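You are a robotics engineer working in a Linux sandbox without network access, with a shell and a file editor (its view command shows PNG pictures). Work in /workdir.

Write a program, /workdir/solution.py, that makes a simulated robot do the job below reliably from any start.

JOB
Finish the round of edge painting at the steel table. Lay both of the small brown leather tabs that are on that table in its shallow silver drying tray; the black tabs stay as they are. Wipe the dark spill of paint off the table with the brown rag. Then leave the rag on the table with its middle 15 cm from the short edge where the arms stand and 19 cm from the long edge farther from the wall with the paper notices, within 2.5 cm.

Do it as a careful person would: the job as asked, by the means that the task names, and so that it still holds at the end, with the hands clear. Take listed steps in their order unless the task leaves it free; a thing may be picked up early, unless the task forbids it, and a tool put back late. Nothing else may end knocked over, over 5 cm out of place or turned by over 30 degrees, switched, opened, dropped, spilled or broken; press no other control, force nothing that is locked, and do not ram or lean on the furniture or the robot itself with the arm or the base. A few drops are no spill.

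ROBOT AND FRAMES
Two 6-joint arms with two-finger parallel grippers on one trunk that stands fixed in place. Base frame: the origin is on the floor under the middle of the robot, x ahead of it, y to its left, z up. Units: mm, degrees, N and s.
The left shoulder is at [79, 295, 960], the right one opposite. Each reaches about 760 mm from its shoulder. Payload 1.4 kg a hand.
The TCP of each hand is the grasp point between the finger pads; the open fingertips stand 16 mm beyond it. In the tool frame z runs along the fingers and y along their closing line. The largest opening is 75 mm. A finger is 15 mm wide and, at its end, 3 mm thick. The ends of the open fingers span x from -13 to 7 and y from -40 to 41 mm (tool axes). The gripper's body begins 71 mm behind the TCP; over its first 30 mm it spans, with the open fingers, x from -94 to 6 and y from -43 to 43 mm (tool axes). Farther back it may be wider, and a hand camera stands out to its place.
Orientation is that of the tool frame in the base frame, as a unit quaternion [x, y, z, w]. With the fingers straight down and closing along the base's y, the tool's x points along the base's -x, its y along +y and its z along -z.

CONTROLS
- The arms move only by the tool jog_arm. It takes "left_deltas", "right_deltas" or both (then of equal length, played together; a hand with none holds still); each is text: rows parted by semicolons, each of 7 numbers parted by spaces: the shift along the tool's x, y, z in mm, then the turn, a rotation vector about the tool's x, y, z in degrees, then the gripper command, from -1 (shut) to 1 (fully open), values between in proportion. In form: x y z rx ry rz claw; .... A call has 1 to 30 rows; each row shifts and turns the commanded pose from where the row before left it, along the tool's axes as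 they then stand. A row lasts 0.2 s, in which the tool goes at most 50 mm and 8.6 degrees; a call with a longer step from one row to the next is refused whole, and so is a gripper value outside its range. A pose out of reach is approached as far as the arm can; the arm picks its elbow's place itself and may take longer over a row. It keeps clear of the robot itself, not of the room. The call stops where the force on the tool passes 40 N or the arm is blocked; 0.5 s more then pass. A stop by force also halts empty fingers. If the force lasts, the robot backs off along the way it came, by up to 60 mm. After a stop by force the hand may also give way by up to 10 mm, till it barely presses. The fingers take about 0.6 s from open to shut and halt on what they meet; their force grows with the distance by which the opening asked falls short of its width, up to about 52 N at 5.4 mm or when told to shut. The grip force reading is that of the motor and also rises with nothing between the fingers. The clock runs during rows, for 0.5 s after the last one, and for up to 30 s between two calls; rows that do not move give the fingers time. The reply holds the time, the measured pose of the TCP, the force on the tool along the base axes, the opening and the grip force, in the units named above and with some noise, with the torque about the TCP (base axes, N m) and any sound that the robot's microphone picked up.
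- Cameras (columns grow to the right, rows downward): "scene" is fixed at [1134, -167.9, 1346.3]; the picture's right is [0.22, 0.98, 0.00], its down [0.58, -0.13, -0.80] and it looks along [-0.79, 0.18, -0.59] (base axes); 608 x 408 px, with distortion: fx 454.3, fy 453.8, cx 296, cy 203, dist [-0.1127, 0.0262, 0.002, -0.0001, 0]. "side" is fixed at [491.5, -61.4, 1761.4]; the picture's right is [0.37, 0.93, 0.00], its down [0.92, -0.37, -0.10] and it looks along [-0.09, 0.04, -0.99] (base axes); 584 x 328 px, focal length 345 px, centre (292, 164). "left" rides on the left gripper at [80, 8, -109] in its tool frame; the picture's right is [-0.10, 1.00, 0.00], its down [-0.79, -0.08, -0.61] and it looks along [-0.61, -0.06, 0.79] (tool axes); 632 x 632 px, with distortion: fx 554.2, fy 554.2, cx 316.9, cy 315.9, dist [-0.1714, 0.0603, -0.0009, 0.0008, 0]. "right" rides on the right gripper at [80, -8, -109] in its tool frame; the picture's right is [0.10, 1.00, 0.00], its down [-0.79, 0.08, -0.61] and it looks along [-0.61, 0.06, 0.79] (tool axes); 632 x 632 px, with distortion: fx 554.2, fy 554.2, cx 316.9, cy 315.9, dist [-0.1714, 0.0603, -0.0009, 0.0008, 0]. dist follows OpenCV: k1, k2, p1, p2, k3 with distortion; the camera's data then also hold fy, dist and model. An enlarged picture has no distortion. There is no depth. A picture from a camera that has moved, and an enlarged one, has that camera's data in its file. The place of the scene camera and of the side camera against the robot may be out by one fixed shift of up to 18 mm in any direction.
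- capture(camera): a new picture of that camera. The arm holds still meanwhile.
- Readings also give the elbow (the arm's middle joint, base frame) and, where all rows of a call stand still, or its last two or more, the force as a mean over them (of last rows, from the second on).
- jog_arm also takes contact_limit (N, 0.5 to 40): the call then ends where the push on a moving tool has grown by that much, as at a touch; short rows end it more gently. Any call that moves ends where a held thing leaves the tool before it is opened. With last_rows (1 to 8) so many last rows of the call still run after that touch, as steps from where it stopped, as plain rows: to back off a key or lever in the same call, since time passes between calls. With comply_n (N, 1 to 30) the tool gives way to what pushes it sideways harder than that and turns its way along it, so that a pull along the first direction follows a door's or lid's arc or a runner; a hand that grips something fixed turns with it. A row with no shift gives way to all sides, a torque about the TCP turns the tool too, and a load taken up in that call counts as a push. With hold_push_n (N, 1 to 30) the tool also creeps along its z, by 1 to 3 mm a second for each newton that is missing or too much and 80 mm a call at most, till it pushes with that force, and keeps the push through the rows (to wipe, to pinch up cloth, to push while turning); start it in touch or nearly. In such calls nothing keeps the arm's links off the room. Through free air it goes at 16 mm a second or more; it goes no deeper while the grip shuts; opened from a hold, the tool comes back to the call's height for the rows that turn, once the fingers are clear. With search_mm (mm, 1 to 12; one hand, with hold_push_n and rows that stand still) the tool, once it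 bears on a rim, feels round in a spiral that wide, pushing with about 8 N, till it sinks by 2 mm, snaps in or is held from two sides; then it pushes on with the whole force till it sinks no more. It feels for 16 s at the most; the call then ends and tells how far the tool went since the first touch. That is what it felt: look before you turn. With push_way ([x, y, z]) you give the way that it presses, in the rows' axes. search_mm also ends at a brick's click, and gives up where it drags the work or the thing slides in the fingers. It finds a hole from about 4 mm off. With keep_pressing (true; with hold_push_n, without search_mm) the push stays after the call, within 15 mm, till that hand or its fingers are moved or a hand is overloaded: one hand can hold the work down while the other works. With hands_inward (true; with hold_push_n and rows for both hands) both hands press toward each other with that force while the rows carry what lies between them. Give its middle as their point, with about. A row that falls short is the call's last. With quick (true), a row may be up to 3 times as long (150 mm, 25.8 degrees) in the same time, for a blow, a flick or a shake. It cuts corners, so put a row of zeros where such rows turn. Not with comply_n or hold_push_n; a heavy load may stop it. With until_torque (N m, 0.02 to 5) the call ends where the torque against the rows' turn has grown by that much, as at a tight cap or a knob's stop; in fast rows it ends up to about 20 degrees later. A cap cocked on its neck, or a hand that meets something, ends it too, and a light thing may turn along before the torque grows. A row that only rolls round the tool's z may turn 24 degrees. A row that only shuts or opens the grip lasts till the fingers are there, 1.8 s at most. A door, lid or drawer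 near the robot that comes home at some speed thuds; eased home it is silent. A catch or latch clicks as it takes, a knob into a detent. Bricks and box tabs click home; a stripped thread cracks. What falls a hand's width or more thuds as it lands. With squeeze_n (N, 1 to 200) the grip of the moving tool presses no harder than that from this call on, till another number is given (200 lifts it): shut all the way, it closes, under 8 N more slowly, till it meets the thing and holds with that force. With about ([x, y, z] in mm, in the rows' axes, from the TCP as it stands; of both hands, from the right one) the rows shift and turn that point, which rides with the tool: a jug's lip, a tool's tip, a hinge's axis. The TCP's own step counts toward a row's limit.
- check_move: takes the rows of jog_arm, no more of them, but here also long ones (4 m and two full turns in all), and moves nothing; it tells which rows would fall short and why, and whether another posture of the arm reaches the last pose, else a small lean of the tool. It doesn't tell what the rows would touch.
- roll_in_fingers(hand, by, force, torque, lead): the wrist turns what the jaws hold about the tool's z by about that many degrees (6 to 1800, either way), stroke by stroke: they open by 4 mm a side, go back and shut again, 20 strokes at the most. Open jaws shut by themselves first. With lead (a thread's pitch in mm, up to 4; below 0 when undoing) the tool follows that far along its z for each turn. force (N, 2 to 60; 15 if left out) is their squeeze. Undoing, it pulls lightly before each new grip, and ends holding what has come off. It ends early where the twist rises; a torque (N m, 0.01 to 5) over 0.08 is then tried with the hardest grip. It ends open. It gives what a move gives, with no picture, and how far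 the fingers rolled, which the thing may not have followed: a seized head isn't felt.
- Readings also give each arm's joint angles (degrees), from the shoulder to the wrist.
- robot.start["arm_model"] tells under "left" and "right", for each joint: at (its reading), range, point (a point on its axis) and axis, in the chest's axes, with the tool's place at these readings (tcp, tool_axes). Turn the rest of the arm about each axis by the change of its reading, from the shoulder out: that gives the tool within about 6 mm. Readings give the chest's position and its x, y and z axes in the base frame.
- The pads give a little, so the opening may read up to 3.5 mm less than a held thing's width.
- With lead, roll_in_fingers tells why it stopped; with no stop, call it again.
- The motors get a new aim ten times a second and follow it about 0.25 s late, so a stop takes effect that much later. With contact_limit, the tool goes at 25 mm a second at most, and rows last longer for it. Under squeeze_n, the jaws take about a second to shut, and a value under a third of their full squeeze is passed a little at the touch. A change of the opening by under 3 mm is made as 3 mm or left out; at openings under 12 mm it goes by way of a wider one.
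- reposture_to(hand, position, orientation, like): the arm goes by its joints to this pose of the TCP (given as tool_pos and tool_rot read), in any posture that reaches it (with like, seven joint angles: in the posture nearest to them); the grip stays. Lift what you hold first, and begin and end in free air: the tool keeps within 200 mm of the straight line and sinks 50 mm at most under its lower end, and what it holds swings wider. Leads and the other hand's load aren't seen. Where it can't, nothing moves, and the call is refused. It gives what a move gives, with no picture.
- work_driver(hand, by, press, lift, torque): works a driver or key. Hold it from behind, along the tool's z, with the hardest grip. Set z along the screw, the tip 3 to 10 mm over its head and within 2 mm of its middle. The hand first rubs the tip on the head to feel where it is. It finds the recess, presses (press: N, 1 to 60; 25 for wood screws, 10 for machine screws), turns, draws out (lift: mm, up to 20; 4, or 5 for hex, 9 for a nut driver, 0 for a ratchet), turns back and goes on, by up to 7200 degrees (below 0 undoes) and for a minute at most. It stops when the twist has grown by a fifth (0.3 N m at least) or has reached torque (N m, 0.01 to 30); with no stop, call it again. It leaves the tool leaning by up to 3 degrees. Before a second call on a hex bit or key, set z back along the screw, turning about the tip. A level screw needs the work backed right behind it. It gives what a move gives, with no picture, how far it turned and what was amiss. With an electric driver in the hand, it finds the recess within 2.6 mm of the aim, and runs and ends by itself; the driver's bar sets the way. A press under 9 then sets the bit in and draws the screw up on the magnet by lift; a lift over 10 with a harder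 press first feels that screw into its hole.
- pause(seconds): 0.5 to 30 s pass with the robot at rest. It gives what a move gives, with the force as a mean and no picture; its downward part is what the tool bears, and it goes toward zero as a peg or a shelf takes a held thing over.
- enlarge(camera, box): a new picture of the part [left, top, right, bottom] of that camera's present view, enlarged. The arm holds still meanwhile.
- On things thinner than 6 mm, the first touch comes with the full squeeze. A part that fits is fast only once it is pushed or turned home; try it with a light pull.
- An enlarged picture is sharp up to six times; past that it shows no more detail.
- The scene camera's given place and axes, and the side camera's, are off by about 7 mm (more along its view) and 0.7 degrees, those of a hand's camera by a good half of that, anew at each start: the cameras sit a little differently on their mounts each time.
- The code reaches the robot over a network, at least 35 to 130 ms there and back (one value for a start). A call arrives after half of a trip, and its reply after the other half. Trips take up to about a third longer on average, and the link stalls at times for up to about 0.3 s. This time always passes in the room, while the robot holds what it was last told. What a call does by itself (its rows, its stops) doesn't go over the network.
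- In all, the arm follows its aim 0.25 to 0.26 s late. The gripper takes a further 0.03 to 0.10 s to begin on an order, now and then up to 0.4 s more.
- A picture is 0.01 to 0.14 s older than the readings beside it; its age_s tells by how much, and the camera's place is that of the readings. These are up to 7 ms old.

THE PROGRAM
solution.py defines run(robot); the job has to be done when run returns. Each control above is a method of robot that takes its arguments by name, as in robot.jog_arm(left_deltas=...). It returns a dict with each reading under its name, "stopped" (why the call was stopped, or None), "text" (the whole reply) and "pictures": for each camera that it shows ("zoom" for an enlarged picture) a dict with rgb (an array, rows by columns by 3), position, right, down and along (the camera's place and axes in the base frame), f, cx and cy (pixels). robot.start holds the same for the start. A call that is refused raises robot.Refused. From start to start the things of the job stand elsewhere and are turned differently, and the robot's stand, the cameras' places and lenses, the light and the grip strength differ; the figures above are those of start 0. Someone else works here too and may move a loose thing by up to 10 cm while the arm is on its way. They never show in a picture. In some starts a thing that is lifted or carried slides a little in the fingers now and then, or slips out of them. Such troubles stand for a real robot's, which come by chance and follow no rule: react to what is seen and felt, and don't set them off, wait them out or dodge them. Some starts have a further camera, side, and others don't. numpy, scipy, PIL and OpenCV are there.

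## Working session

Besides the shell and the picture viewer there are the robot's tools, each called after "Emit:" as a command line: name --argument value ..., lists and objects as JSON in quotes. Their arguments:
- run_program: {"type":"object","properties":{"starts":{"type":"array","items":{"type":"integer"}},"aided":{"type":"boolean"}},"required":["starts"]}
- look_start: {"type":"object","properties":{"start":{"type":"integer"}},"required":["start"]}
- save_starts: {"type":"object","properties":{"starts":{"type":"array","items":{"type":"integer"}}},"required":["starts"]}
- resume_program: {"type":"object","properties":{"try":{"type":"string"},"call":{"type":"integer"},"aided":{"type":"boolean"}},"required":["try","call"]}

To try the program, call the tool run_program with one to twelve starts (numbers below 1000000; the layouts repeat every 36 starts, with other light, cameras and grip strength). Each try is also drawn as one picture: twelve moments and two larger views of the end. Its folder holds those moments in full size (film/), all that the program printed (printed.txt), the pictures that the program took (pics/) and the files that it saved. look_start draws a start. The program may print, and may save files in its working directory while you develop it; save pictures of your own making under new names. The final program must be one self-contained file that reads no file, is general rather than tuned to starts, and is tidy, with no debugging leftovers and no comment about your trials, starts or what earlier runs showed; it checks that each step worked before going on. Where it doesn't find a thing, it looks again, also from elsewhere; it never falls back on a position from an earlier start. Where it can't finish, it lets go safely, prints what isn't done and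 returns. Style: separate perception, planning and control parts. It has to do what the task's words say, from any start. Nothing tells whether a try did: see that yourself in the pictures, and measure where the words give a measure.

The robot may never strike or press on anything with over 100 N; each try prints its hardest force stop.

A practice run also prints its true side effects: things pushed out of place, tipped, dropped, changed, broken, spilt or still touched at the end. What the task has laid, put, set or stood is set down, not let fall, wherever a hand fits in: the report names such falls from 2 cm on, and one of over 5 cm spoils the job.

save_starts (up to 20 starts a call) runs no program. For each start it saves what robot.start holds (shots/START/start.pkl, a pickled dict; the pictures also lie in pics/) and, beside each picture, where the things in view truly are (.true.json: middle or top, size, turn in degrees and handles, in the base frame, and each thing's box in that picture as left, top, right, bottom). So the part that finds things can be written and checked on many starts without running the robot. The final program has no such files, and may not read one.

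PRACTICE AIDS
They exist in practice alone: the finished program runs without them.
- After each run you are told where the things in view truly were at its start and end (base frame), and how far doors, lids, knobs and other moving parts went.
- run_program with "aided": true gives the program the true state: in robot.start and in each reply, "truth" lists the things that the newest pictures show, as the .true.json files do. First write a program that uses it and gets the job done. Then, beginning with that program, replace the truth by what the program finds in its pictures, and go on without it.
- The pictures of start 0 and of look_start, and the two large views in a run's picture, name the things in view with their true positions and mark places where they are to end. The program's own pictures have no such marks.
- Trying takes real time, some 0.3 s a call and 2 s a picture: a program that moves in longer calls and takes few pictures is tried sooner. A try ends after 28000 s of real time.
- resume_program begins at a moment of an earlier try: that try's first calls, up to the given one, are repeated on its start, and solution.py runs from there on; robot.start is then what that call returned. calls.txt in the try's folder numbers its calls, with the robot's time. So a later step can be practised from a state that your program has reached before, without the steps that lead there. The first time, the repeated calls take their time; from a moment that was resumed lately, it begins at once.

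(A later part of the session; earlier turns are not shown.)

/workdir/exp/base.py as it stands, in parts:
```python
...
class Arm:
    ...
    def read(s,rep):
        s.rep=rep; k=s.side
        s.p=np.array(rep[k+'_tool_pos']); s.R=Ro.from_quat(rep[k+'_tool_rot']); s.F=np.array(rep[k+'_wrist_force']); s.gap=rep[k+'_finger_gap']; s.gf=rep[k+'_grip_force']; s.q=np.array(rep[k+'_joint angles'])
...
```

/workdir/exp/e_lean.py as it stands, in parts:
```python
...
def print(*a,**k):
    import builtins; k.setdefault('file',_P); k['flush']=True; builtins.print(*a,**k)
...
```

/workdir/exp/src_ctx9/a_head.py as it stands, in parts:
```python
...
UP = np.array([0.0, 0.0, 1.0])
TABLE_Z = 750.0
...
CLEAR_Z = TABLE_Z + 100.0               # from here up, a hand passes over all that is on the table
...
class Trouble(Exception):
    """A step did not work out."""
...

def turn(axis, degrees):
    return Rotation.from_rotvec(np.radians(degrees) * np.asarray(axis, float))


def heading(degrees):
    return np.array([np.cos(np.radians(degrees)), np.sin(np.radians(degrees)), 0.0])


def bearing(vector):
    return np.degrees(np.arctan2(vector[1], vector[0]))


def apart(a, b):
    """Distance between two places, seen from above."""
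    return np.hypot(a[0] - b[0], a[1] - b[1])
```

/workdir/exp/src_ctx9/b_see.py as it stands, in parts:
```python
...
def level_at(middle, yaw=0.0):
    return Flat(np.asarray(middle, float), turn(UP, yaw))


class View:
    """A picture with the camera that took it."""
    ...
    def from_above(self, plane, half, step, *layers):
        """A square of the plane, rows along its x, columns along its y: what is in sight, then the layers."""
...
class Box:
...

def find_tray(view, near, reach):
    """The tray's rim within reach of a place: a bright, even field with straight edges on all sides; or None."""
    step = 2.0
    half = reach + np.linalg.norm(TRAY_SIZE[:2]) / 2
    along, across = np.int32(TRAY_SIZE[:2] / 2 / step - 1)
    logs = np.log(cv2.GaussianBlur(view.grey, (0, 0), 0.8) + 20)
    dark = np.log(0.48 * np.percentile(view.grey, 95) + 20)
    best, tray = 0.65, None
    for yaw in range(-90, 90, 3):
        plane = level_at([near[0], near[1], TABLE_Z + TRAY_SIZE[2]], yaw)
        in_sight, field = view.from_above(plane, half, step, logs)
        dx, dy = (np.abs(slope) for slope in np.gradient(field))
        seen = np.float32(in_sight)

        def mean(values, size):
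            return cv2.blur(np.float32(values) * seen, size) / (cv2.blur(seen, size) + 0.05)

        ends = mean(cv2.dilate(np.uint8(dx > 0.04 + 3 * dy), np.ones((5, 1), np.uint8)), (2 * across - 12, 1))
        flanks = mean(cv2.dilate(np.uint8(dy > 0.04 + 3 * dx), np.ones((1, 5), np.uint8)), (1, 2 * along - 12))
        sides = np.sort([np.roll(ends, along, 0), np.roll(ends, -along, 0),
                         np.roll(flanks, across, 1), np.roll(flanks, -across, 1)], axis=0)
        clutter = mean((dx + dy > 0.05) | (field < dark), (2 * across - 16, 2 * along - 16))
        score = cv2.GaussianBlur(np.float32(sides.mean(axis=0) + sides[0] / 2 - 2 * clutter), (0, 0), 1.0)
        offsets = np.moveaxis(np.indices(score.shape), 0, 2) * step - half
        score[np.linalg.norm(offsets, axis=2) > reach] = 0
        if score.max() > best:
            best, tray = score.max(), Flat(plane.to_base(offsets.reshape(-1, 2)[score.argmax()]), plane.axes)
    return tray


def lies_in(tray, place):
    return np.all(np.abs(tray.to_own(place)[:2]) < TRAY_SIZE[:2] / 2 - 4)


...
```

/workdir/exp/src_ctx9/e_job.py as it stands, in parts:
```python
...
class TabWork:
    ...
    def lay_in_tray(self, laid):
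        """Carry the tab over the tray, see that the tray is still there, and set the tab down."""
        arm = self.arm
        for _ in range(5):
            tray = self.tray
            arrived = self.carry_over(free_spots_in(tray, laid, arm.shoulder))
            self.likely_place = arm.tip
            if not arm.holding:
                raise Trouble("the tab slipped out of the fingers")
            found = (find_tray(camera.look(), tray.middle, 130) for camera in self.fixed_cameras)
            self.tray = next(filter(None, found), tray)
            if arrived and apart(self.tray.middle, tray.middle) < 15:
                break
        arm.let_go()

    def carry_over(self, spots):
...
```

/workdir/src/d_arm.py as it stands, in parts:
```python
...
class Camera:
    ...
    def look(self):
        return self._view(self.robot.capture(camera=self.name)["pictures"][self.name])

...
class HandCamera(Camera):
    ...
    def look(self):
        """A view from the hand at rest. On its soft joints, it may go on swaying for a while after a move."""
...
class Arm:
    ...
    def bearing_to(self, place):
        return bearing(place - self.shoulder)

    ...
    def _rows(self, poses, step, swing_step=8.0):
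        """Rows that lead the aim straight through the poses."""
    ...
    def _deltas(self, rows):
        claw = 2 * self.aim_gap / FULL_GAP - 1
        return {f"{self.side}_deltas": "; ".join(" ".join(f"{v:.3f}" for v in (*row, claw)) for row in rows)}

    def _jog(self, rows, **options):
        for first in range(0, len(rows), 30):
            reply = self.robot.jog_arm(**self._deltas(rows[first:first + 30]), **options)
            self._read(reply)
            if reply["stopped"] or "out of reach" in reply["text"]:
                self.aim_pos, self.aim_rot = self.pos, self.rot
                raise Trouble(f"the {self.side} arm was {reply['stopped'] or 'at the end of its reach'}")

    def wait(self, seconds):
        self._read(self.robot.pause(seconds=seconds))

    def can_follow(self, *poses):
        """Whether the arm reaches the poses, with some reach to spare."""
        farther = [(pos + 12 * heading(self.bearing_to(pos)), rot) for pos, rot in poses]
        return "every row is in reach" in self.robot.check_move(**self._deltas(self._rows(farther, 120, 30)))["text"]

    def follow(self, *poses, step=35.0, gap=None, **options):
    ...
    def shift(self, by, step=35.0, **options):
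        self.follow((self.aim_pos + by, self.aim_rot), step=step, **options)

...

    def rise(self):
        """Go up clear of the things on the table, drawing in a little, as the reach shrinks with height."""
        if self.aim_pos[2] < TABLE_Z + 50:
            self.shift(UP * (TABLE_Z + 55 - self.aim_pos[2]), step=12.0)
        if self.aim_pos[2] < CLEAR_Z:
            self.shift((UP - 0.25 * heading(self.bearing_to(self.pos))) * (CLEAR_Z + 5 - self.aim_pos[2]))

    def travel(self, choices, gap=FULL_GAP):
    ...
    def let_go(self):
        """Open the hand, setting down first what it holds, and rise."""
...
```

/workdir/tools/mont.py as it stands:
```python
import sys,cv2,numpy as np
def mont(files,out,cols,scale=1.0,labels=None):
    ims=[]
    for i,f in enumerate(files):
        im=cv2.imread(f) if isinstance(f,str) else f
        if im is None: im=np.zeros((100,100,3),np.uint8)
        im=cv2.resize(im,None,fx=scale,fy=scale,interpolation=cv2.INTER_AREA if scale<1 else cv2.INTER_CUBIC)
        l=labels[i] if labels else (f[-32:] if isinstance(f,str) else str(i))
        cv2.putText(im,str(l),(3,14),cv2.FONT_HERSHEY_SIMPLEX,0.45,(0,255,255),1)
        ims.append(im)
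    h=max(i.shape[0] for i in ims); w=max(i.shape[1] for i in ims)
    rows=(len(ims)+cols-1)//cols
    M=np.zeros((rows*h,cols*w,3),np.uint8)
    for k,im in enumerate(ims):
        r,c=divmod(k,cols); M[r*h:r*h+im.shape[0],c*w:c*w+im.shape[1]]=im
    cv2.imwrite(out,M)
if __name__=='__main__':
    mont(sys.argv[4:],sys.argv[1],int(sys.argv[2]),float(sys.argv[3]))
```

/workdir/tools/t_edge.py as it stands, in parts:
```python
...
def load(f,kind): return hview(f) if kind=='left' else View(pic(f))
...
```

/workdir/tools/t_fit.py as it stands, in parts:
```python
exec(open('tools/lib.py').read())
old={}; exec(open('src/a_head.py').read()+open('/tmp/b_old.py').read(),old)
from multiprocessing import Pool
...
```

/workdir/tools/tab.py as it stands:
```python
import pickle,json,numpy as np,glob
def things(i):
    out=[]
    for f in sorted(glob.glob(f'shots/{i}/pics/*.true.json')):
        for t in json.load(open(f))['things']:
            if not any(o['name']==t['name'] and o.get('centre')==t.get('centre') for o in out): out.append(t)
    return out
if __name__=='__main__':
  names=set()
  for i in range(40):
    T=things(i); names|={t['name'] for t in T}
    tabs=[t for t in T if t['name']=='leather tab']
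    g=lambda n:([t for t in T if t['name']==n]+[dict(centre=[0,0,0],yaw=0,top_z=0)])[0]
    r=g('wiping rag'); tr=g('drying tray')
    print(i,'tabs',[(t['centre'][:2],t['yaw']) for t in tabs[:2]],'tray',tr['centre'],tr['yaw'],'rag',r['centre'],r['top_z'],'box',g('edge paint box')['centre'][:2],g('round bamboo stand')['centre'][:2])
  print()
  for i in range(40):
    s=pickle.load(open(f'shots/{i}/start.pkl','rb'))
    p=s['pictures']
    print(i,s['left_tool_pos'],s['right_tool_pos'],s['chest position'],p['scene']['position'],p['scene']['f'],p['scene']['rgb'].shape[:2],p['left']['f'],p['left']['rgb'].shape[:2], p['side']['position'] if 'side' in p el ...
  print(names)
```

Emit:
run_program --starts '[5043,5046,5049,5060,5066,5070]'

```text
start 5043: the program ran to its end; ended at 233 s after 325 calls; force stops 0; side effects: none; picture: runs/059_start5043/film.png
truly, at the start (base frame, mm): leather tab middle [329.0, -135.0, 751.0], turned 94.0 degrees; drying tray middle [550.0, -295.0, 758.0], turned 0.0 degrees; leather tab middle [372.0, -65.0, 751.0], turned -90.0 degrees; wiping rag middle [386.0, 93.0, 760.0], its own corners [[307.0, 137.0, 759.0], [312.0, 41.0, 762.0], [460.0, 20.0, 757.0], [452.0, 113.0, 760.0]], 39% lying open; steel table top [880.0, 30.0, 750.0], turned -90.0 degrees; pink paint box flap middle [314.0, -202.0, 807.0], turned to -0.0 degrees (shut 0.0, open 115.0); leather tab middle [290.0, -118.0, 751.0], turned -58.0 degrees; leather tab middle [382.0, -126.0, 759.0], turned 2.0 degrees; leather tab middle [376.0, -102.0, 754.0], turned 37.0 degrees; leather tab middle [379.0, -128.0, 755.0], turned -7.0 degrees; leather tab middle [369.0, -146.0, 754.0], turned -45.0 degrees; leather tab middle [373.0, -132.0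, 753.0], turned -13.0 degrees; leather tab middle [391.0, -95.0, 758.0], turned 54.0 degrees; leather tab middle [320.0, -47.0, 751.0], turned -68.0 degrees; leather tab middle [377.0, -108.0, 751.0], turned 51.0 degrees; leather tab middle [393.0, -149.0, 759.0], turned -43.0 degrees
truly, at the end (base frame, mm): leather tab middle [572.0, -288.0, 753.0], turned -3.0 degrees; drying tray middle [550.0, -301.0, 758.0], turned 0.0 degrees; leather tab middle [509.0, -305.0, 753.0], turned 178.0 degrees; wiping rag middle [386.0, 93.0, 760.0], its own corners [[307.0, 137.0, 759.0], [312.0, 41.0, 762.0], [460.0, 20.0, 757.0], [452.0, 113.0, 760.0]], 39% lying open; steel table top [880.0, 30.0, 750.0], turned -90.0 degrees; pink box roller middle [308.0, -274.0, 794.0], turned to 0.0 degrees (shut 0.0, open 360.0); edge paint box middle [310.0, -244.0, 788.0], turned -95.0 degrees; pink paint box flap middle [314.0, -202.0, 807.0], turned to -0.0 degrees (shut 0.0, open 115.0); round bamboo stand middle [324.0, -249.0, 759.0], turned -90.0 degrees; leather tab middle [410.0, -194.0, 761.0], turned 11.0 degrees; leather tab middle [394.0, -187.0, 755.0], turned -35.0 degrees; leather tab middle [434.0, -214.0, 753.0], turned -30.0 degrees; leather tab middle [420.0, -203.0, 753.0], turned 18.0 degrees; leather tab middle [423.0, -196.0, 759.0], turned -12.0 degrees; leather tab middle [375.0, -168.0, 755.0], turned -63.0 degrees; leather tab middle [389.0, -173.0, 752.0], turned 10.0 degrees
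truly, parts that move: pink paint box flap turns from 0 (shut) to 115 (open) degrees: -0 at the start, -0 to -0 on the way, -0 at the end; pink box roller turns from 0 (shut) to 360 (open) degrees: 0 at the start, 0 to 0 on the way, 0 at the end

start 5046: the program ran to its end; ended at 249 s after 550 calls; force stops 0; side effects: none; picture: runs/059_start5046/film.png
truly, at the start (base frame, mm): leather tab middle [442.0, -35.0, 751.0], turned -90.0 degrees; drying tray middle [650.0, -195.0, 758.0], turned 0.0 degrees; leather tab middle [472.0, 35.0, 751.0], turned -90.0 degrees; wiping rag middle [486.0, 193.0, 760.0], its own corners [[407.0, 237.0, 759.0], [412.0, 141.0, 762.0], [560.0, 120.0, 757.0], [552.0, 213.0, 760.0]], 39% lying open; steel table top [980.0, 130.0, 750.0], turned -90.0 degrees; pink paint box flap middle [414.0, -102.0, 807.0], turned to -0.0 degrees (shut 0.0, open 115.0); edge paint box middle [410.0, -144.0, 788.0], turned -95.0 degrees; pink box roller middle [408.0, -174.0, 794.0], turned to 0.0 degrees (shut 0.0, open 360.0); round bamboo stand middle [424.0, -148.0, 759.0], turned -90.0 degrees; leather tab middle [390.0, -18.0, 751.0], turned -58.0 degrees; leather tab middle [475.0, -68.0, 755.0], turned -63.0 degrees; leather tab middle [469.0, -46.0, 754.0], turned -45.0 degrees; leather tab middle [473.0, -32.0, 753.0], turned -13.0 degrees; leather tab middle [484.0, -56.0, 752.0], turned 20.0 degrees; leather tab middle [374.0, 57.0, 751.0], turned -88.0 degrees; leather tab middle [489.0, -73.0, 752.0], turned 10.0 degrees
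truly, at the end (base frame, mm): leather tab middle [614.0, -197.0, 753.0], turned -169.0 degrees; drying tray middle [648.0, -195.0, 758.0], turned 0.0 degrees; leather tab middle [678.0, -195.0, 753.0], turned -171.0 degrees; wiping rag middle [486.0, 193.0, 760.0], its own corners [[407.0, 237.0, 759.0], [412.0, 141.0, 762.0], [560.0, 120.0, 757.0], [552.0, 213.0, 760.0]], 39% lying open; steel table top [980.0, 130.0, 750.0], turned -90.0 degrees; pink box roller middle [408.0, -174.0, 794.0], turned to 0.0 degrees (shut 0.0, open 360.0); edge paint box middle [410.0, -144.0, 788.0], turned -95.0 degrees; round bamboo stand middle [424.0, -148.0, 759.0], turned -90.0 degrees; pink paint box flap middle [414.0, -102.0, 807.0], turned to -0.0 degrees (shut 0.0, open 115.0); leather tab middle [374.0, 57.0, 751.0], turned -88.0 degrees; leather tab middle [396.0, 64.0, 751.0], turned -66.0 degrees
truly, parts that move: pink paint box flap turns from 0 (shut) to 115 (open) degrees: -0 at the start, -0 to -0 on the way, -0 at the end; pink box roller turns from 0 (shut) to 360 (open) degrees: 0 at the start, 0 to 0 on the way, 0 at the end
the tray is out of reach

start 5049: the program ran to its end; ended at 306 s after 491 calls; force stops 0; side effects: none; picture: runs/059_start5049/film.png
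truly, at the start (base frame, mm): leather tab middle [372.0, -31.0, 751.0], turned -72.0 degrees; drying tray middle [600.0, -195.0, 758.0], turned 0.0 degrees; leather tab middle [422.0, 35.0, 751.0], turned -90.0 degrees; wiping rag middle [436.0, 193.0, 760.0], its own corners [[357.0, 237.0, 759.0], [362.0, 141.0, 762.0], [510.0, 120.0, 757.0], [502.0, 213.0, 760.0]], 39% lying open; steel table top [930.0, 130.0, 750.0], turned -90.0 degrees; pink paint box flap middle [364.0, -102.0, 807.0], turned to -0.0 degrees (shut 0.0, open 115.0); edge paint box middle [360.0, -144.0, 788.0], turned -95.0 degrees; pink box roller middle [358.0, -174.0, 794.0], turned to 0.0 degrees (shut 0.0, open 360.0); leather tab middle [347.0, 64.0, 751.0], turned -66.0 degrees; leather tab middle [340.0, -18.0, 751.0], turned -58.0 degrees; leather tab middle [324.0, 57.0, 751.0], turned -88.0 degrees; leather tab middle [370.0, 53.0, 751.0], turned -68.0 degrees; round bamboo stand middle [374.0, -149.0, 759.0], turned -90.0 degrees; leather tab middle [439.0, 77.0, 751.0], turned -40.0 degrees; leather tab middle [499.0, 126.0, 751.0], turned -45.0 degrees; leather tab middle [447.0, 64.0, 753.0], turned -79.0 degrees
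truly, at the end (base frame, mm): leather tab middle [558.0, -188.0, 753.0], turned -169.0 degrees; drying tray middle [595.0, -188.0, 758.0], turned 0.0 degrees; leather tab middle [629.0, -196.0, 753.0], turned -174.0 degrees; wiping rag middle [436.0, 193.0, 760.0], its own corners [[357.0, 237.0, 759.0], [362.0, 141.0, 762.0], [510.0, 120.0, 757.0], [502.0, 213.0, 760.0]], 39% lying open; steel table top [930.0, 130.0, 750.0], turned -90.0 degrees; pink box roller middle [358.0, -174.0, 794.0], turned to 0.0 degrees (shut 0.0, open 360.0); edge paint box middle [360.0, -144.0, 788.0], turned -95.0 degrees; round bamboo stand middle [374.0, -149.0, 759.0], turned -90.0 degrees; pink paint box flap middle [364.0, -102.0, 807.0], turned to -0.0 degrees (shut 0.0, open 115.0); leather tab middle [347.0, 64.0, 751.0], turned -66.0 degrees; leather tab middle [324.0, 57.0, 751.0], turned -88.0 degrees; leather tab middle [460.0, -94.0, 761.0], turned 11.0 degrees; leather tab middle [499.0, 126.0, 751.0], turned -45.0 degrees; leather tab middle [444.0, -87.0, 755.0], turned -35.0 degrees; leather tab middle [484.0, -114.0, 753.0], turned -30.0 degrees; leather tab middle [370.0, 53.0, 751.0], turned -68.0 degrees
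truly, parts that move: pink paint box flap turns from 0 (shut) to 115 (open) degrees: -0 at the start, -0 to -0 on the way, -0 at the end; pink box roller turns from 0 (shut) to 360 (open) degrees: 0 at the start, 0 to 0 on the way, 0 at the end

start 5060: the program ran to its end; ended at 275 s after 548 calls; force stops 0; side effects: none; picture: runs/059_start5060/film.png
truly, at the start (base frame, mm): leather tab middle [442.0, -135.0, 751.0], turned -90.0 degrees; drying tray middle [650.0, -295.0, 758.0], turned 0.0 degrees; leather tab middle [472.0, -65.0, 751.0], turned -90.0 degrees; wiping rag middle [486.0, 93.0, 760.0], its own corners [[407.0, 137.0, 759.0], [412.0, 41.0, 762.0], [560.0, 20.0, 757.0], [552.0, 113.0, 760.0]], 39% lying open; steel table top [980.0, 30.0, 750.0], turned -90.0 degrees; pink paint box flap middle [414.0, -202.0, 807.0], turned to -0.0 degrees (shut 0.0, open 115.0); edge paint box middle [410.0, -244.0, 788.0], turned -95.0 degrees; leather tab middle [390.0, -118.0, 751.0], turned -58.0 degrees; pink box roller middle [408.0, -274.0, 794.0], turned to 0.0 degrees (shut 0.0, open 360.0); leather tab middle [469.0, -146.0, 754.0], turned -45.0 degrees; round bamboo stand middle [424.0, -249.0, 759.0], turned -90.0 degrees; leather tab middle [475.0, -168.0, 755.0], turned -63.0 degrees; leather tab middle [482.0, -126.0, 759.0], turned 2.0 degrees; leather tab middle [473.0, -132.0, 753.0], turned -13.0 degrees; leather tab middle [479.0, -128.0, 755.0], turned -7.0 degrees; leather tab middle [374.0, -43.0, 751.0], turned -88.0 degrees
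truly, at the end (base frame, mm): leather tab middle [701.0, -294.0, 753.0], turned 180.0 degrees; drying tray middle [649.0, -284.0, 758.0], turned 1.0 degrees; leather tab middle [616.0, -286.0, 753.0], turned -176.0 degrees; wiping rag middle [486.0, 93.0, 760.0], its own corners [[407.0, 137.0, 759.0], [412.0, 41.0, 762.0], [560.0, 20.0, 757.0], [552.0, 113.0, 760.0]], 39% lying open; steel table top [980.0, 30.0, 750.0], turned -90.0 degrees; pink box roller middle [408.0, -274.0, 794.0], turned to 0.0 degrees (shut 0.0, open 360.0); edge paint box middle [410.0, -244.0, 788.0], turned -95.0 degrees; pink paint box flap middle [414.0, -202.0, 807.0], turned to -0.0 degrees (shut 0.0, open 115.0); round bamboo stand middle [424.0, -249.0, 759.0], turned -90.0 degrees; leather tab middle [390.0, -118.0, 751.0], turned -58.0 degrees; leather tab middle [494.0, -187.0, 755.0], turned -34.0 degrees; leather tab middle [475.0, -168.0, 755.0], turned -62.0 degrees; leather tab middle [510.0, -194.0, 761.0], turned 11.0 degrees; leather tab middle [520.0, -203.0, 753.0], turned 18.0 degrees; leather tab middle [469.0, -146.0, 755.0], turned -45.0 degrees; leather tab middle [523.0, -196.0, 759.0], turned -12.0 degrees
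truly, parts that move: pink paint box flap turns from 0 (shut) to 115 (open) degrees: -0 at the start, -0 to -0 on the way, -0 at the end; pink box roller turns from 0 (shut) to 360 (open) degrees: 0 at the start, 0 to 0 on the way, 0 at the end

start 5066: the program ran to its end; ended at 256 s after 424 calls; force stops 0; side effects: none; picture: runs/059_start5066/film.png
truly, at the start (base frame, mm): leather tab middle [392.0, -85.0, 751.0], turned -90.0 degrees; drying tray middle [600.0, -245.0, 758.0], turned 0.0 degrees; leather tab middle [422.0, -15.0, 751.0], turned -90.0 degrees; wiping rag middle [436.0, 143.0, 760.0], its own corners [[357.0, 187.0, 759.0], [362.0, 91.0, 762.0], [510.0, 70.0, 757.0], [502.0, 163.0, 760.0]], 39% lying open; steel table top [930.0, 80.0, 750.0], turned -90.0 degrees; leather tab middle [347.0, 14.0, 751.0], turned -66.0 degrees; leather tab middle [324.0, 7.0, 751.0], turned -88.0 degrees; leather tab middle [439.0, 27.0, 751.0], turned -40.0 degrees; leather tab middle [370.0, 3.0, 751.0], turned -68.0 degrees; leather tab middle [499.0, 76.0, 751.0], turned -45.0 degrees; leather tab middle [447.0, 14.0, 753.0], turned -79.0 degrees; leather tab middle [470.0, 25.0, 752.0], turned 75.0 degrees; leather tab middle [482.0, 30.0, 754.0], turned 33.0 degrees; pink box roller middle [358.0, -224.0, 794.0], turned to 0.0 degrees (shut 0.0, open 360.0); leather tab middle [519.0, 42.0, 758.0], turned 1.0 degrees; leather tab middle [465.0, 2.0, 751.0], turned -96.0 degrees
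truly, at the end (base frame, mm): leather tab middle [641.0, -255.0, 753.0], turned -82.0 degrees; drying tray middle [602.0, -248.0, 758.0], turned 1.0 degrees; leather tab middle [564.0, -252.0, 753.0], turned -169.0 degrees; wiping rag middle [436.0, 143.0, 760.0], its own corners [[357.0, 187.0, 759.0], [362.0, 91.0, 762.0], [510.0, 70.0, 757.0], [502.0, 163.0, 760.0]], 39% lying open; steel table top [930.0, 80.0, 750.0], turned -90.0 degrees; pink box roller middle [358.0, -224.0, 794.0], turned to 0.0 degrees (shut 0.0, open 360.0); edge paint box middle [360.0, -194.0, 788.0], turned -95.0 degrees; round bamboo stand middle [374.0, -199.0, 759.0], turned -90.0 degrees; pink paint box flap middle [364.0, -152.0, 807.0], turned to -0.0 degrees (shut 0.0, open 115.0); leather tab middle [460.0, -144.0, 761.0], turned 11.0 degrees; leather tab middle [444.0, -137.0, 755.0], turned -35.0 degrees; leather tab middle [470.0, -153.0, 753.0], turned 18.0 degrees; leather tab middle [484.0, -164.0, 753.0], turned -30.0 degrees; leather tab middle [425.0, -118.0, 755.0], turned -63.0 degrees; leather tab middle [473.0, -146.0, 759.0], turned -12.0 degrees; leather tab middle [475.0, -136.0, 755.0], turned -127.0 degrees
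truly, parts that move: pink box roller turns from 0 (shut) to 360 (open) degrees: 0 at the start, 0 to 0 on the way, 0 at the end; pink paint box flap turns from 0 (shut) to 115 (open) degrees: -0 at the start, -0 to -0 on the way, -0 at the end

start 5070: the program ran to its end; ended at 270 s after 505 calls; force stops 0; side effects: none; picture: runs/059_start5070/film.png
truly, at the start (base frame, mm): leather tab middle [392.0, -85.0, 751.0], turned -90.0 degrees; drying tray middle [600.0, -245.0, 758.0], turned 0.0 degrees; leather tab middle [422.0, -15.0, 751.0], turned -90.0 degrees; wiping rag middle [436.0, 143.0, 760.0], its own corners [[357.0, 187.0, 759.0], [362.0, 91.0, 762.0], [510.0, 70.0, 757.0], [502.0, 163.0, 760.0]], 39% lying open; steel table top [930.0, 80.0, 750.0], turned -90.0 degrees; pink paint box flap middle [364.0, -152.0, 807.0], turned to -0.0 degrees (shut 0.0, open 115.0); edge paint box middle [360.0, -194.0, 788.0], turned -95.0 degrees; pink box roller middle [358.0, -224.0, 794.0], turned to 0.0 degrees (shut 0.0, open 360.0); leather tab middle [340.0, -68.0, 751.0], turned -58.0 degrees; round bamboo stand middle [374.0, -198.0, 759.0], turned -90.0 degrees; leather tab middle [419.0, -96.0, 754.0], turned -45.0 degrees; leather tab middle [425.0, -118.0, 755.0], turned -63.0 degrees; leather tab middle [423.0, -82.0, 753.0], turned -13.0 degrees; leather tab middle [432.0, -75.0, 759.0], turned 2.0 degrees; leather tab middle [429.0, -78.0, 755.0], turned -7.0 degrees; leather tab middle [324.0, 7.0, 751.0], turned -88.0 degrees
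truly, at the end (base frame, mm): leather tab middle [634.0, -231.0, 753.0], turned -169.0 degrees; drying tray middle [604.0, -248.0, 758.0], turned 0.0 degrees; leather tab middle [565.0, -245.0, 753.0], turned -175.0 degrees; wiping rag middle [436.0, 143.0, 760.0], its own corners [[357.0, 187.0, 759.0], [362.0, 91.0, 762.0], [510.0, 70.0, 757.0], [502.0, 163.0, 760.0]], 39% lying open; steel table top [930.0, 80.0, 750.0], turned -90.0 degrees; pink box roller middle [358.0, -224.0, 794.0], turned to 0.0 degrees (shut 0.0, open 360.0); edge paint box middle [360.0, -194.0, 788.0], turned -95.0 degrees; round bamboo stand middle [374.0, -198.0, 759.0], turned -90.0 degrees; pink paint box flap middle [364.0, -152.0, 807.0], turned to -0.0 degrees (shut 0.0, open 115.0); leather tab middle [444.0, -136.0, 755.0], turned -35.0 degrees; leather tab middle [460.0, -144.0, 761.0], turned 11.0 degrees; leather tab middle [470.0, -153.0, 753.0], turned 18.0 degrees; leather tab middle [484.0, -164.0, 753.0], turned -30.0 degrees; leather tab middle [425.0, -118.0, 755.0], turned -63.0 degrees; leather tab middle [473.0, -146.0, 759.0], turned -12.0 degrees; leather tab middle [455.0, -137.0, 751.0], turned -1.0 degrees
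truly, parts that move: pink paint box flap turns from 0 (shut) to 115 (open) degrees: -0 at the start, -0 to -0 on the way, -0 at the end; pink box roller turns from 0 (shut) to 360 (open) degrees: 0 at the start, 0 to 0 on the way, 0 at the end
```

```bash
cd /workdir; for r in runs/059_*; do echo $r; grep TRAYSEE $r/trace.txt | cut -c21-; done; grep -h NOTE runs/059_*/trace.txt | cut -c1-250
```

```text
runs/059_start5043
 [-0.  0.] tip [-34.  -3.] None None [-3.  3.]
 [ 28. -28.] tip [ -6. -27.] [3. 1.] None None
 [ 63. -27.] tip [ 31. -28.] [2. 7.] None None
 [ 14. -36.] tip [-21. -36.] [1. 3.] None [5. 0.]
 [ 30. -17.] tip [ -5. -19.] None None None
 [-0. -0.] tip [25.  2.] None None None
 [-40.  39.] tip [-14.  38.] None None None
 [ -7. -27.] tip [ 21. -27.] None None None
 [28.  1.] tip [56. -1.] None None None
 [69. 49.] tip [99. 47.] None None None
runs/059_start5046
 [-0. -0.] tip [-33.   0.] None None [-3.  3.]
 [ 15. -48.] tip [-18. -48.] None [-2. -1.] None
 [  5. -33.] tip [-34. -36.] None None [-2.  6.]
 [ 59. -16.] tip [ 27. -17.] None None None
 [-22. -20.] tip [-58. -21.] None None [-5.  5.]
 [37. 37.] tip [ 4. 35.] None None None
 [ 55. -41.] tip [ 21. -42.] None None None
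 [ 0. -0.] tip [37. -1.] None None None
 [-40. -40.] tip [ -4. -41.] None None None
 [-16.  25.] tip [22. 26.] None None None
 [-38.  54.] tip [-6. 53.] None None None
 [-70.  33.] tip [-41.  33.] None None [-3.  6.]
runs/059_start5049
 [-0.  0.] tip [-35.  -1.] [3. 1.] None [5. 1.]
 [30. -5.] tip [-4. -2.] [3. 8.] None None
 [-45.  40.] tip [-83.  36.] [4. 1.] None [-9.  9.]
 [ 40. -18.] tip [  7. -15.] [2. 1.] None None
 [ 6. 28.] tip [-29.  28.] [3. 3.] None [ 5. -1.]
 [ 79. -33.] tip [ 47. -28.] [-2. -0.] None None
 [-0. -0.] tip [37.  1.] [-1.  1.] None None
 [-49.  24.] tip [-16.  19.] None None [7. 4.]
 [-39.  17.] tip [-2. 17.] [2. 2.] None None
 [71. 65.] tip [22. 43.] None None None
 [65.  6.] tip [ 12. -17.] [-0.  1.] None None
runs/059_start5060
 [0. 0.] tip [-33.   1.] None None [-3.  3.]
 [-80.  12.] tip [-115.   11.] None None None
 [-11.  21.] tip [-46.  21.] None None [-6.  2.]
 [-39.  31.] tip [-73.  31.] None None [-8.  4.]
 [63. -4.] tip [27. -1.] None None None
 [ 49. -29.] tip [ 15. -28.] None None None
 [-0. -0.] tip [37.  3.] None None None
 [29.  4.] tip [-28.  28.] None None [-2. -3.]
 [80. 27.] tip [31. 52.] None None None
 [50.  2.] tip [-3. 30.] None None None
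 [-37.  76.] tip [-6. 74.] None None None
 [-44.  34.] tip [-12.  36.] None None None
runs/059_start5066
 [0. 0.] tip [-33.   1.] [ 1. -1.] None [7. 3.]
 [ 4. 76.] tip [-33.  76.] [5. 1.] [ -1. -12.] None
 [-9. 40.] tip [-44.  42.] [ 4. -1.] None [2. 6.]
 [-23.  54.] tip [-64.  50.] [ 5. -3.] None None
 [41.  5.] tip [10.  9.] [ 6. -4.] None None
 [-68. -24.] tip [-102.  -26.] [ 3. -1.] None None
 [ 0. -0.] tip [36.  2.] None None None
 [ 12. -45.] tip [ 49. -43.] None None None
 [21. 46.] tip [57. 48.] [ 6. -6.] None None
 [-42.  11.] tip [-5. 13.] None None None
 [-25.  64.] tip [13. 65.] [3. 1.] None None
 [26. 35.] tip [66. 37.] None None None
 [-15. -35.] tip [ 23. -33.] None None None
runs/059_start5070
 [0. 0.] tip [-36.  -1.] None None [ 7. -1.]
 [ 15. -46.] tip [-23. -47.] None [-2.  3.] [ 6. -3.]
 [67. -0.] tip [35. -5.] None None None
 [56. 62.] tip [25. 59.] [0. 0.] None None
 [-60.  68.] tip [-94.  70.] [1. 1.] None None
 [ 60. -44.] tip [ 22. -46.] None None None
 [0. 0.] tip [36.  1.] None None None
 [ 5. 60.] tip [40. 59.] [-0. -1.] None None
 [60. 13.] tip [96. 10.] None None None
 [80. -7.] tip [ 28. -35.] None None None
 [ 61. -18.] tip [ 97. -22.] None None None
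 [ 25. -11.] tip [ 53. -13.] None None None
```

```bash
cd /workdir; cat > tools/traydata.py <<'EOF'
exec(open('tools/lib.py').read())
def mk(d):
    v=View.__new__(View); v.__dict__.update(d); v.rgb=np.float32(v.rgb); v.grey=v.rgb.mean(axis=2)
    logs=np.log(cv2.GaussianBlur(v.rgb,(0,0),1.0)+4); v.red,v.yellow=np.float32(np.moveaxis(logs[...,:2]-logs[...,1:]-v.cast,2,0)); return v
D=[]
for f in sorted(glob.glob('runs/059_*/tray*.pkl')):
    for name,d,belief,true,yaw,tip in pickle.load(open(f,'rb')): D.append((name,mk(d),belief,true,yaw,tip,f[9:18]))
EOF
cat > /tmp/a.py <<'EOF'
exec(open('tools/traydata.py').read())
ims=[];L=[]
H=[d for d in D if d[0]=='right' and apart(d[2],d[3])<1]
for name,v,b,t,yaw,tip,f in H[:12]:
    s,g=v.from_above(level_at(t),160,1.2,v.rgb); g=np.uint8(np.clip(g[...,::-1],0,255)); g[~s]=(0,90,0); ims.append(np.ascontiguousarray(g[::-1,::-1])); L.append(f+str((tip-t)[:2].round()))
mont(ims,'view/m.png',6,1.0,L)
EOF
python3 /tmp/a.py
```

```text
(no output)
```

View /workdir/view/m.png

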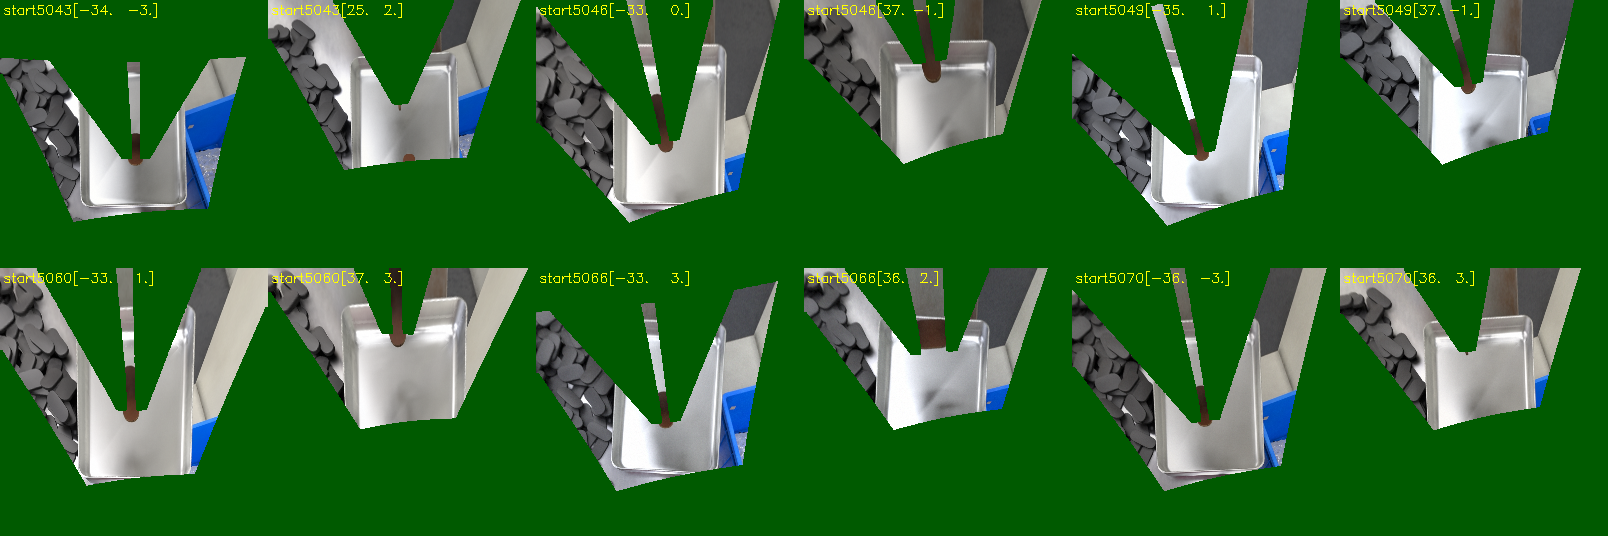

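```bash
cd /workdir; cat > /tmp/a.py <<'EOF'
exec(open('tools/traydata.py').read())
import inspect,re
src=open('src/b_see.py').read(); s=src[src.index('def find_tray'):src.index('def lies_in')]
s=s.replace('def find_tray(view, near, reach)','def ft(view, near, reach, prior=0, dxy=0)').replace('best, tray = 0.65, None','best, tray = -9, None').replace('return tray','return best,tray')
s=s.replace('return cv2.blur(np.float32(values) * seen, size) / (cv2.blur(seen, size) + 0.05)','return (cv2.blur(np.float32(values) * seen, size)+0.05*prior) / (cv2.blur(seen, size) + 0.05)').replace('score[np.linalg.norm(offsets, axis=2) > reach] = 0','score[np.linalg.norm(offsets, axis=2) > reach] = -9')
exec(s)
for name,v,b,t,yaw,tip,f in D:
    if name!='right': continue
    out=[]
    for prior,reach in((0,15),(0,130),(0.3,130)):
        sc,tr=ft(v,b,reach,prior); out.append(f"{sc:5.2f} err {apart(tr.middle,t):4.0f} yaw {bearing(tr.axes.apply([1,0,0])):4.0f}")
    print(f[5:],f"off {apart(b,t):3.0f} tip {tip[0]-t[0]:4.0f} {tip[1]-t[1]:4.0f} |",' | '.join(out))
EOF
python3 /tmp/a.py
```

```text
5043 off   0 tip  -34   -3 |  0.60 err    4 yaw    0 |  0.72 err    4 yaw    3 |  0.77 err    4 yaw    3
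5043 off  40 tip   -6  -27 | -0.33 err   31 yaw  -15 |  0.21 err    4 yaw    0 |  0.43 err    4 yaw    0
5043 off  69 tip   31  -28 | -0.12 err   56 yaw  -75 |  0.30 err    7 yaw   -3 |  0.50 err    7 yaw   -3
5043 off  39 tip  -21  -36 | -0.08 err   37 yaw  -84 |  0.84 err    5 yaw   -6 |  0.91 err    5 yaw   -3
5043 off  34 tip   -5  -19 | -0.25 err   27 yaw   -6 |  0.20 err  153 yaw  -78 |  0.30 err    6 yaw    0
5043 off   0 tip   25    2 |  0.50 err    8 yaw    0 |  0.49 err    8 yaw    3 |  0.69 err    8 yaw    3
5043 off  56 tip  -14   38 | -0.24 err   46 yaw  -12 |  0.53 err    9 yaw    3 |  0.74 err    7 yaw    3
5043 off  28 tip   21  -27 | -0.10 err   13 yaw    6 |  0.22 err   98 yaw   72 |  0.33 err    3 yaw   -3
5043 off  28 tip   56   -1 |  0.01 err   14 yaw    3 |  0.30 err  116 yaw   21 |  0.36 err    2 yaw    0
5043 off  85 tip   99   47 | -0.71 err   90 yaw   54 |  0.43 err   41 yaw  -87 |  0.56 err   41 yaw  -87
5046 off   0 tip  -33    0 |  1.02 err    4 yaw    0 |  1.09 err    4 yaw   -3 |  1.10 err    4 yaw   -3
5046 off  50 tip  -18  -48 | -0.13 err   41 yaw  -87 |  0.63 err   12 yaw    0 |  0.68 err    6 yaw    0
5046 off  33 tip  -34  -36 |  0.23 err   20 yaw   -9 |  0.93 err    6 yaw    3 |  0.95 err    6 yaw    3
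5046 off  61 tip   27  -17 | -0.16 err   49 yaw    0 |  0.45 err   11 yaw    0 |  0.65 err   11 yaw    0
5046 off  29 tip  -58  -21 |  0.45 err   15 yaw   -6 |  1.03 err    7 yaw    0 |  1.02 err    7 yaw    0
5046 off  52 tip    4   35 | -0.10 err   40 yaw  -90 |  0.42 err    8 yaw    0 |  0.63 err    8 yaw    0
5046 off  69 tip   21  -42 | -0.29 err   59 yaw  -84 |  0.43 err   10 yaw   -3 |  0.63 err   11 yaw   -3
5046 off   0 tip   37   -1 |  0.41 err   10 yaw    3 |  0.41 err    9 yaw    0 |  0.61 err    7 yaw    0
5046 off  56 tip   -4  -41 | -0.11 err   46 yaw   12 |  0.33 err    5 yaw    0 |  0.54 err    5 yaw    0
5046 off  29 tip   22   26 |  0.33 err   18 yaw   -3 |  0.46 err   10 yaw    3 |  0.66 err   10 yaw    3
5046 off  66 tip   -6   53 | -0.65 err   52 yaw    3 |  0.32 err  195 yaw   12 |  0.46 err   12 yaw   -3
5046 off  77 tip  -41   33 | -0.70 err   70 yaw   -6 |  0.75 err    6 yaw    0 |  0.76 err    6 yaw    0
5049 off   0 tip  -35    1 |  1.08 err    6 yaw   -3 |  1.11 err    5 yaw   -3 |  1.11 err    5 yaw   -3
5049 off  30 tip   -4   -2 |  0.40 err   16 yaw   -3 |  0.58 err   13 yaw   -6 |  0.64 err   11 yaw   -6
5049 off  60 tip  -81   41 |  0.19 err   50 yaw   87 |  0.74 err   13 yaw   -6 |  0.84 err   11 yaw   -6
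5049 off  43 tip    7  -15 |  0.07 err   43 yaw    3 |  0.38 err   11 yaw   -3 |  0.59 err   11 yaw   -3
5049 off  29 tip  -27   30 |  0.57 err   15 yaw   -3 |  0.98 err    5 yaw   -3 |  1.00 err    5 yaw   -3
5049 off  86 tip   46  -30 | -0.55 err   72 yaw  -84 |  0.45 err   10 yaw   -3 |  0.65 err   10 yaw   -3
5049 off   0 tip   37   -1 |  0.29 err   14 yaw   -3 |  0.31 err  128 yaw   -9 |  0.48 err   13 yaw   -3
5049 off  55 tip  -15   20 | -0.16 err   48 yaw   -6 |  0.79 err    8 yaw   -3 |  0.80 err    8 yaw   -3
5049 off  43 tip   -1   17 |  0.08 err   32 yaw    0 |  0.34 err   11 yaw   -6 |  0.54 err   11 yaw    0
5049 off  96 tip   24   42 | -0.36 err   87 yaw   60 |  0.39 err  186 yaw   -3 |  0.56 err   14 yaw    0
5049 off  65 tip   11  -18 |  0.12 err   57 yaw    0 |  0.17 err   11 yaw   -3 |  0.38 err   11 yaw   -3
5060 off   0 tip  -33    1 |  0.99 err    4 yaw    0 |  1.01 err    4 yaw   -3 |  1.04 err    4 yaw    0
5060 off  81 tip -115   11 | -0.57 err   77 yaw  -78 |  0.59 err   11 yaw    3 |  0.67 err    9 yaw    0
5060 off  24 tip  -46   21 |  1.09 err   10 yaw    0 |  1.15 err    6 yaw    0 |  1.16 err    7 yaw    0
5060 off  50 tip  -73   31 |  0.07 err   37 yaw   84 |  1.05 err    9 yaw    0 |  1.07 err    9 yaw    0
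5060 off  63 tip   27   -1 |  0.13 err   49 yaw   -9 |  0.41 err   23 yaw    0 |  0.61 err   21 yaw    0
5060 off  57 tip   15  -28 | -0.08 err   45 yaw   15 |  0.35 err    9 yaw   -3 |  0.56 err    8 yaw   -3
5060 off   0 tip   37    3 |  0.54 err   10 yaw    3 |  0.52 err    9 yaw    0 |  0.71 err    9 yaw    0
5060 off  29 tip  -28   28 |  0.36 err   35 yaw    0 |  0.81 err    4 yaw    3 |  0.82 err    4 yaw    3
5060 off  84 tip   31   52 | -0.07 err   78 yaw    3 |  0.47 err  209 yaw    0 |  0.57 err   29 yaw  -84
5060 off  50 tip   -3   30 |  0.29 err   43 yaw    0 |  0.36 err  178 yaw  -75 |  0.53 err   20 yaw    3
5060 off  84 tip   -6   74 | -0.46 err   72 yaw   -3 |  0.32 err   26 yaw  -84 |  0.52 err   13 yaw    0
5060 off  56 tip  -12   36 |  0.04 err   45 yaw    0 |  0.33 err   28 yaw    0 |  0.51 err    9 yaw    3
5066 off   0 tip  -33    3 |  0.93 err    6 yaw    0 |  0.93 err    8 yaw   -3 |  0.95 err    6 yaw   -3
5066 off  76 tip  -29   78 |  0.10 err   65 yaw   78 |  0.44 err   17 yaw   -3 |  0.70 err   18 yaw   -3
5066 off  41 tip  -42   45 |  0.23 err   27 yaw  -12 |  1.04 err    6 yaw    3 |  1.05 err    6 yaw    3
5066 off  58 tip  -62   53 |  0.16 err   44 yaw   69 |  0.50 err    8 yaw   -3 |  0.72 err    8 yaw   -9
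5066 off  41 tip   10    8 |  0.02 err   28 yaw   -3 |  0.33 err   13 yaw   -6 |  0.53 err   13 yaw   -6
5066 off  72 tip -103  -21 | -0.64 err   61 yaw  -15 |  0.57 err    9 yaw   -6 |  0.50 err    6 yaw   -6
5066 off   0 tip   36    2 |  0.24 err   13 yaw   -3 |  0.25 err  129 yaw   -9 |  0.43 err   11 yaw    0
5066 off  47 tip   49  -43 | -0.06 err   36 yaw   87 |  0.53 err    7 yaw   -6 |  0.74 err    7 yaw   -6
5066 off  51 tip   57   48 | -0.35 err   36 yaw   -6 |  0.36 err   12 yaw    0 |  0.58 err   12 yaw    0
5066 off  43 tip   -5   13 | -0.05 err   53 yaw    0 |  0.27 err  137 yaw   -9 |  0.28 err   10 yaw   -6
5066 off  69 tip   13   65 | -0.34 err   56 yaw   -3 |  0.37 err   15 yaw   -3 |  0.63 err   15 yaw    3
5066 off  43 tip   66   37 | -0.05 err   29 yaw   -9 |  0.30 err  137 yaw   18 |  0.45 err    9 yaw   -3
5066 off  38 tip   23  -33 | -0.14 err   30 yaw   15 |  0.35 err   15 yaw   -3 |  0.55 err   15 yaw   -3
5070 off   0 tip  -36   -3 |  1.04 err    6 yaw    0 |  1.04 err    7 yaw    3 |  1.07 err    7 yaw    3
5070 off  48 tip  -20  -48 |  0.11 err   48 yaw  -78 |  0.89 err    7 yaw    0 |  0.97 err    7 yaw    0
5070 off  67 tip   35   -3 | -0.09 err   53 yaw    6 |  0.44 err    9 yaw    3 |  0.64 err    9 yaw    3
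5070 off  84 tip   21   60 | -0.29 err   73 yaw   72 |  0.44 err    7 yaw    3 |  0.69 err    7 yaw    3
5070 off  91 tip  -97   65 | -0.21 err   77 yaw   72 |  0.36 err   23 yaw  -87 |  0.62 err   30 yaw    3
5070 off  75 tip   24  -45 | -0.14 err   60 yaw  -75 |  0.44 err   13 yaw    0 |  0.65 err   13 yaw    0
5070 off   0 tip   36    3 |  0.54 err   10 yaw    3 |  0.55 err   11 yaw    3 |  0.74 err   11 yaw    3
5070 off  61 tip   37   61 | -0.49 err   49 yaw   -3 |  0.41 err    8 yaw    3 |  0.65 err    7 yaw    3
5070 off  61 tip   95   15 | -0.49 err   64 yaw   81 |  0.29 err   96 yaw   27 |  0.43 err   12 yaw    3
5070 off  80 tip   30  -33 | -0.09 err   66 yaw    0 |  0.39 err   13 yaw    3 |  0.59 err   13 yaw    3
5070 off  63 tip   98  -17 | -0.72 err   51 yaw  -81 |  0.30 err   62 yaw  -90 |  0.38 err   37 yaw    0
5070 off  27 tip   54  -11 |  0.03 err   15 yaw    6 |  0.33 err  105 yaw   12 |  0.36 err   10 yaw    3
```

```bash
cd /workdir; tail -5 runs/057_start5070/trace.txt | cut -c1-150; grep -v -e drift_between -e '^left_' -e '^right_' runs/057_start5070/trace.txt | grep -B6 -m1 "let_go None left.*" >/dev/null; grep -v -e drift_between -e '^left_' -e '^right_' runs/057_start5070/trace.txt | awk '/find_rag/{exit} {print}' | tail -8 | cut -c1-170
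python3 - <<'EOF'
def sub(p,a,b):
    s=open(p).read(); assert s.count(a)==1,(p,a); open(p,'w').write(s.replace(a,b))
sub('src/a_head.py','''def turn(axis''','''class OutOfReach(Trouble):
    """A move ended early, at the end of the arm's reach."""


def turn(axis''')
sub('src/d_arm.py','''            if reply["stopped"] or "out of reach" in reply["text"]:
                self.aim_pos, self.aim_rot = self.pos, self.rot
                raise Trouble(f"the {self.side} arm was {reply['stopped'] or 'at the end of its reach'}")
''','''            if reply["stopped"] or "out of reach" in reply["text"]:
                self.aim_pos, self.aim_rot = self.pos, self.rot
                if reply["stopped"]:
                    raise Trouble(f"the {self.side} arm was {reply['stopped']}")
                raise OutOfReach(f"the {self.side} arm came to the end of its reach")
''')
sub('src/d_arm.py','''        farther = [(pos + 12 * heading(self.bearing_to(pos)), rot) for pos, rot in poses]
        return "every row is in reach" in self.robot.check_move(**self._deltas(self._rows(farther, 120, 30)))["text"]
''','''        rows = self._rows([(pos + 12 * heading(self.bearing_to(pos)), rot) for pos, rot in poses], 120, 30)
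        return len(rows) <= 30 and "every row is in reach" in self.robot.check_move(**self._deltas(rows))["text"]
''')
sub('src/d_arm.py','''    def rise(self):
        """Go up clear of the things on the table, drawing in a little, as the reach shrinks with height."""
        if self.aim_pos[2] < TABLE_Z + 50:
            self.shift(UP * (TABLE_Z + 55 - self.aim_pos[2]), step=12.0)
        if self.aim_pos[2] < CLEAR_Z:
            self.shift((UP - 0.25 * heading(self.bearing_to(self.pos))) * (CLEAR_Z + 5 - self.aim_pos[2]))
''','''    def rise(self, draw_in=0.0):
        """Go up clear of the things on the table, drawing in a little, as the reach shrinks with height."""
        inward = -heading(self.bearing_to(self.pos))
        try:
            if self.aim_pos[2] < TABLE_Z + 50:
                self.shift((UP + draw_in * inward) * (TABLE_Z + 55 - self.aim_pos[2]), step=12.0)
            if self.aim_pos[2] < CLEAR_Z:
                self.shift((UP + (draw_in + 0.25) * inward) * (CLEAR_Z + 5 - self.aim_pos[2]))
        except OutOfReach:
            if draw_in:
                raise
            self.rise(draw_in=0.5)
''')
sub('src/b_see.py','''def find_tray(view, near, reach):
    """The tray's rim within reach of a place: a bright, even field with straight edges on all sides; or None."""
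''','''def find_tray(view, near, reach, in_part=False):
    """The tray's rim within reach of a place: a bright, even field with straight edges on all sides; or None.

    With in_part, the best match is taken even where much of it is out of sight.
    """
''')
sub('src/b_see.py','''    best, tray = 0.65, None
''','''    best, unseen = (0.25, 0.3) if in_part else (0.65, 0.0)     # the least score, and that of what is out of sight
    tray = None
''')
sub('src/b_see.py','''            return cv2.blur(np.float32(values) * seen, size) / (cv2.blur(seen, size) + 0.05)
''','''            return (cv2.blur(np.float32(values) * seen, size) + 0.05 * unseen) / (cv2.blur(seen, size) + 0.05)
''')
sub('src/e_job.py','''            found = (find_tray(camera.look(), tray.middle, 130) for camera in self.fixed_cameras)
            self.tray = next(filter(None, found), tray)
            if arrived and apart(self.tray.middle, tray.middle) < 15:
                break
        arm.let_go()
''','''            self.tray = self.tray_past_hand() or tray
            if arrived and apart(self.tray.middle, tray.middle) < 20:
                break
        arm.let_go()

    def tray_past_hand(self):
        """The tray as a fixed camera sees it or, where the hand hides it from them, as the hand's camera does."""
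        for camera in self.fixed_cameras:
            tray = find_tray(camera.look(), self.tray.middle, 130)
            if tray is not None:
                return tray
        return find_tray(self.arm.camera.look(), self.tray.middle, 130, in_part=True)
''')
EOF
./build.sh exp/dev.py exp/e_noside_mover.py; awk 'length>120' src/*.py
```

```text
[807  630.2] drift_between -> 0.063
[807  630.2] find_rag -> Rag([440.7 264.7 762. ] 19124 True)
[807  630.2] rag_to_edges -> {180: np.float64(147.0), 90: np.float64(187.5)}
[807  630.2] shift_to_place -> [1.5 2.  0. ]
[807  630.2] let_go None left tip [ 306.8  286.5 1009. ] lag [-1.   0.3  0. ] gap 74.6 lean 0
[636  475.6] travel True right tip [ 431.8 -306.2  956.7] lag [-49.3 -24.5  24.8] gap 75.0 lean 0
[644  478.5] travel True right tip [ 515.7 -316.2  940.6] lag [-51.2 -32.6  29.6] gap 75.0 lean 18
[650  481.8] travel True right tip [ 430.9 -183.3  954.6] lag [-34.7 -24.2  27.7] gap 75.0 lean 6
[655  485.6] travel True right tip [ 415.7 -434.9  964.7] lag [-67.  -24.7  32.8] gap 75.0 lean 1
[660  489.1] travel True right tip [ 294.8 -290.3  961.6] lag [-46.5  -8.   29.7] gap 75.0 lean 0
[668  493.0] travel True right tip [ 533.8 -202.9  945.9] lag [-36.7 -38.4  34.8] gap 75.0 lean 19
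[676  496.8] travel True right tip [ 503.4 -438.1  947.2] lag [-65.4 -35.6  36.1] gap 75.0 lean 19
[679  497.9] let_go None right tip [ 503.5 -438.1  947.2] lag [-65.3 -35.6  36.1] gap 75.0 lean 19
1426 solution.py
```

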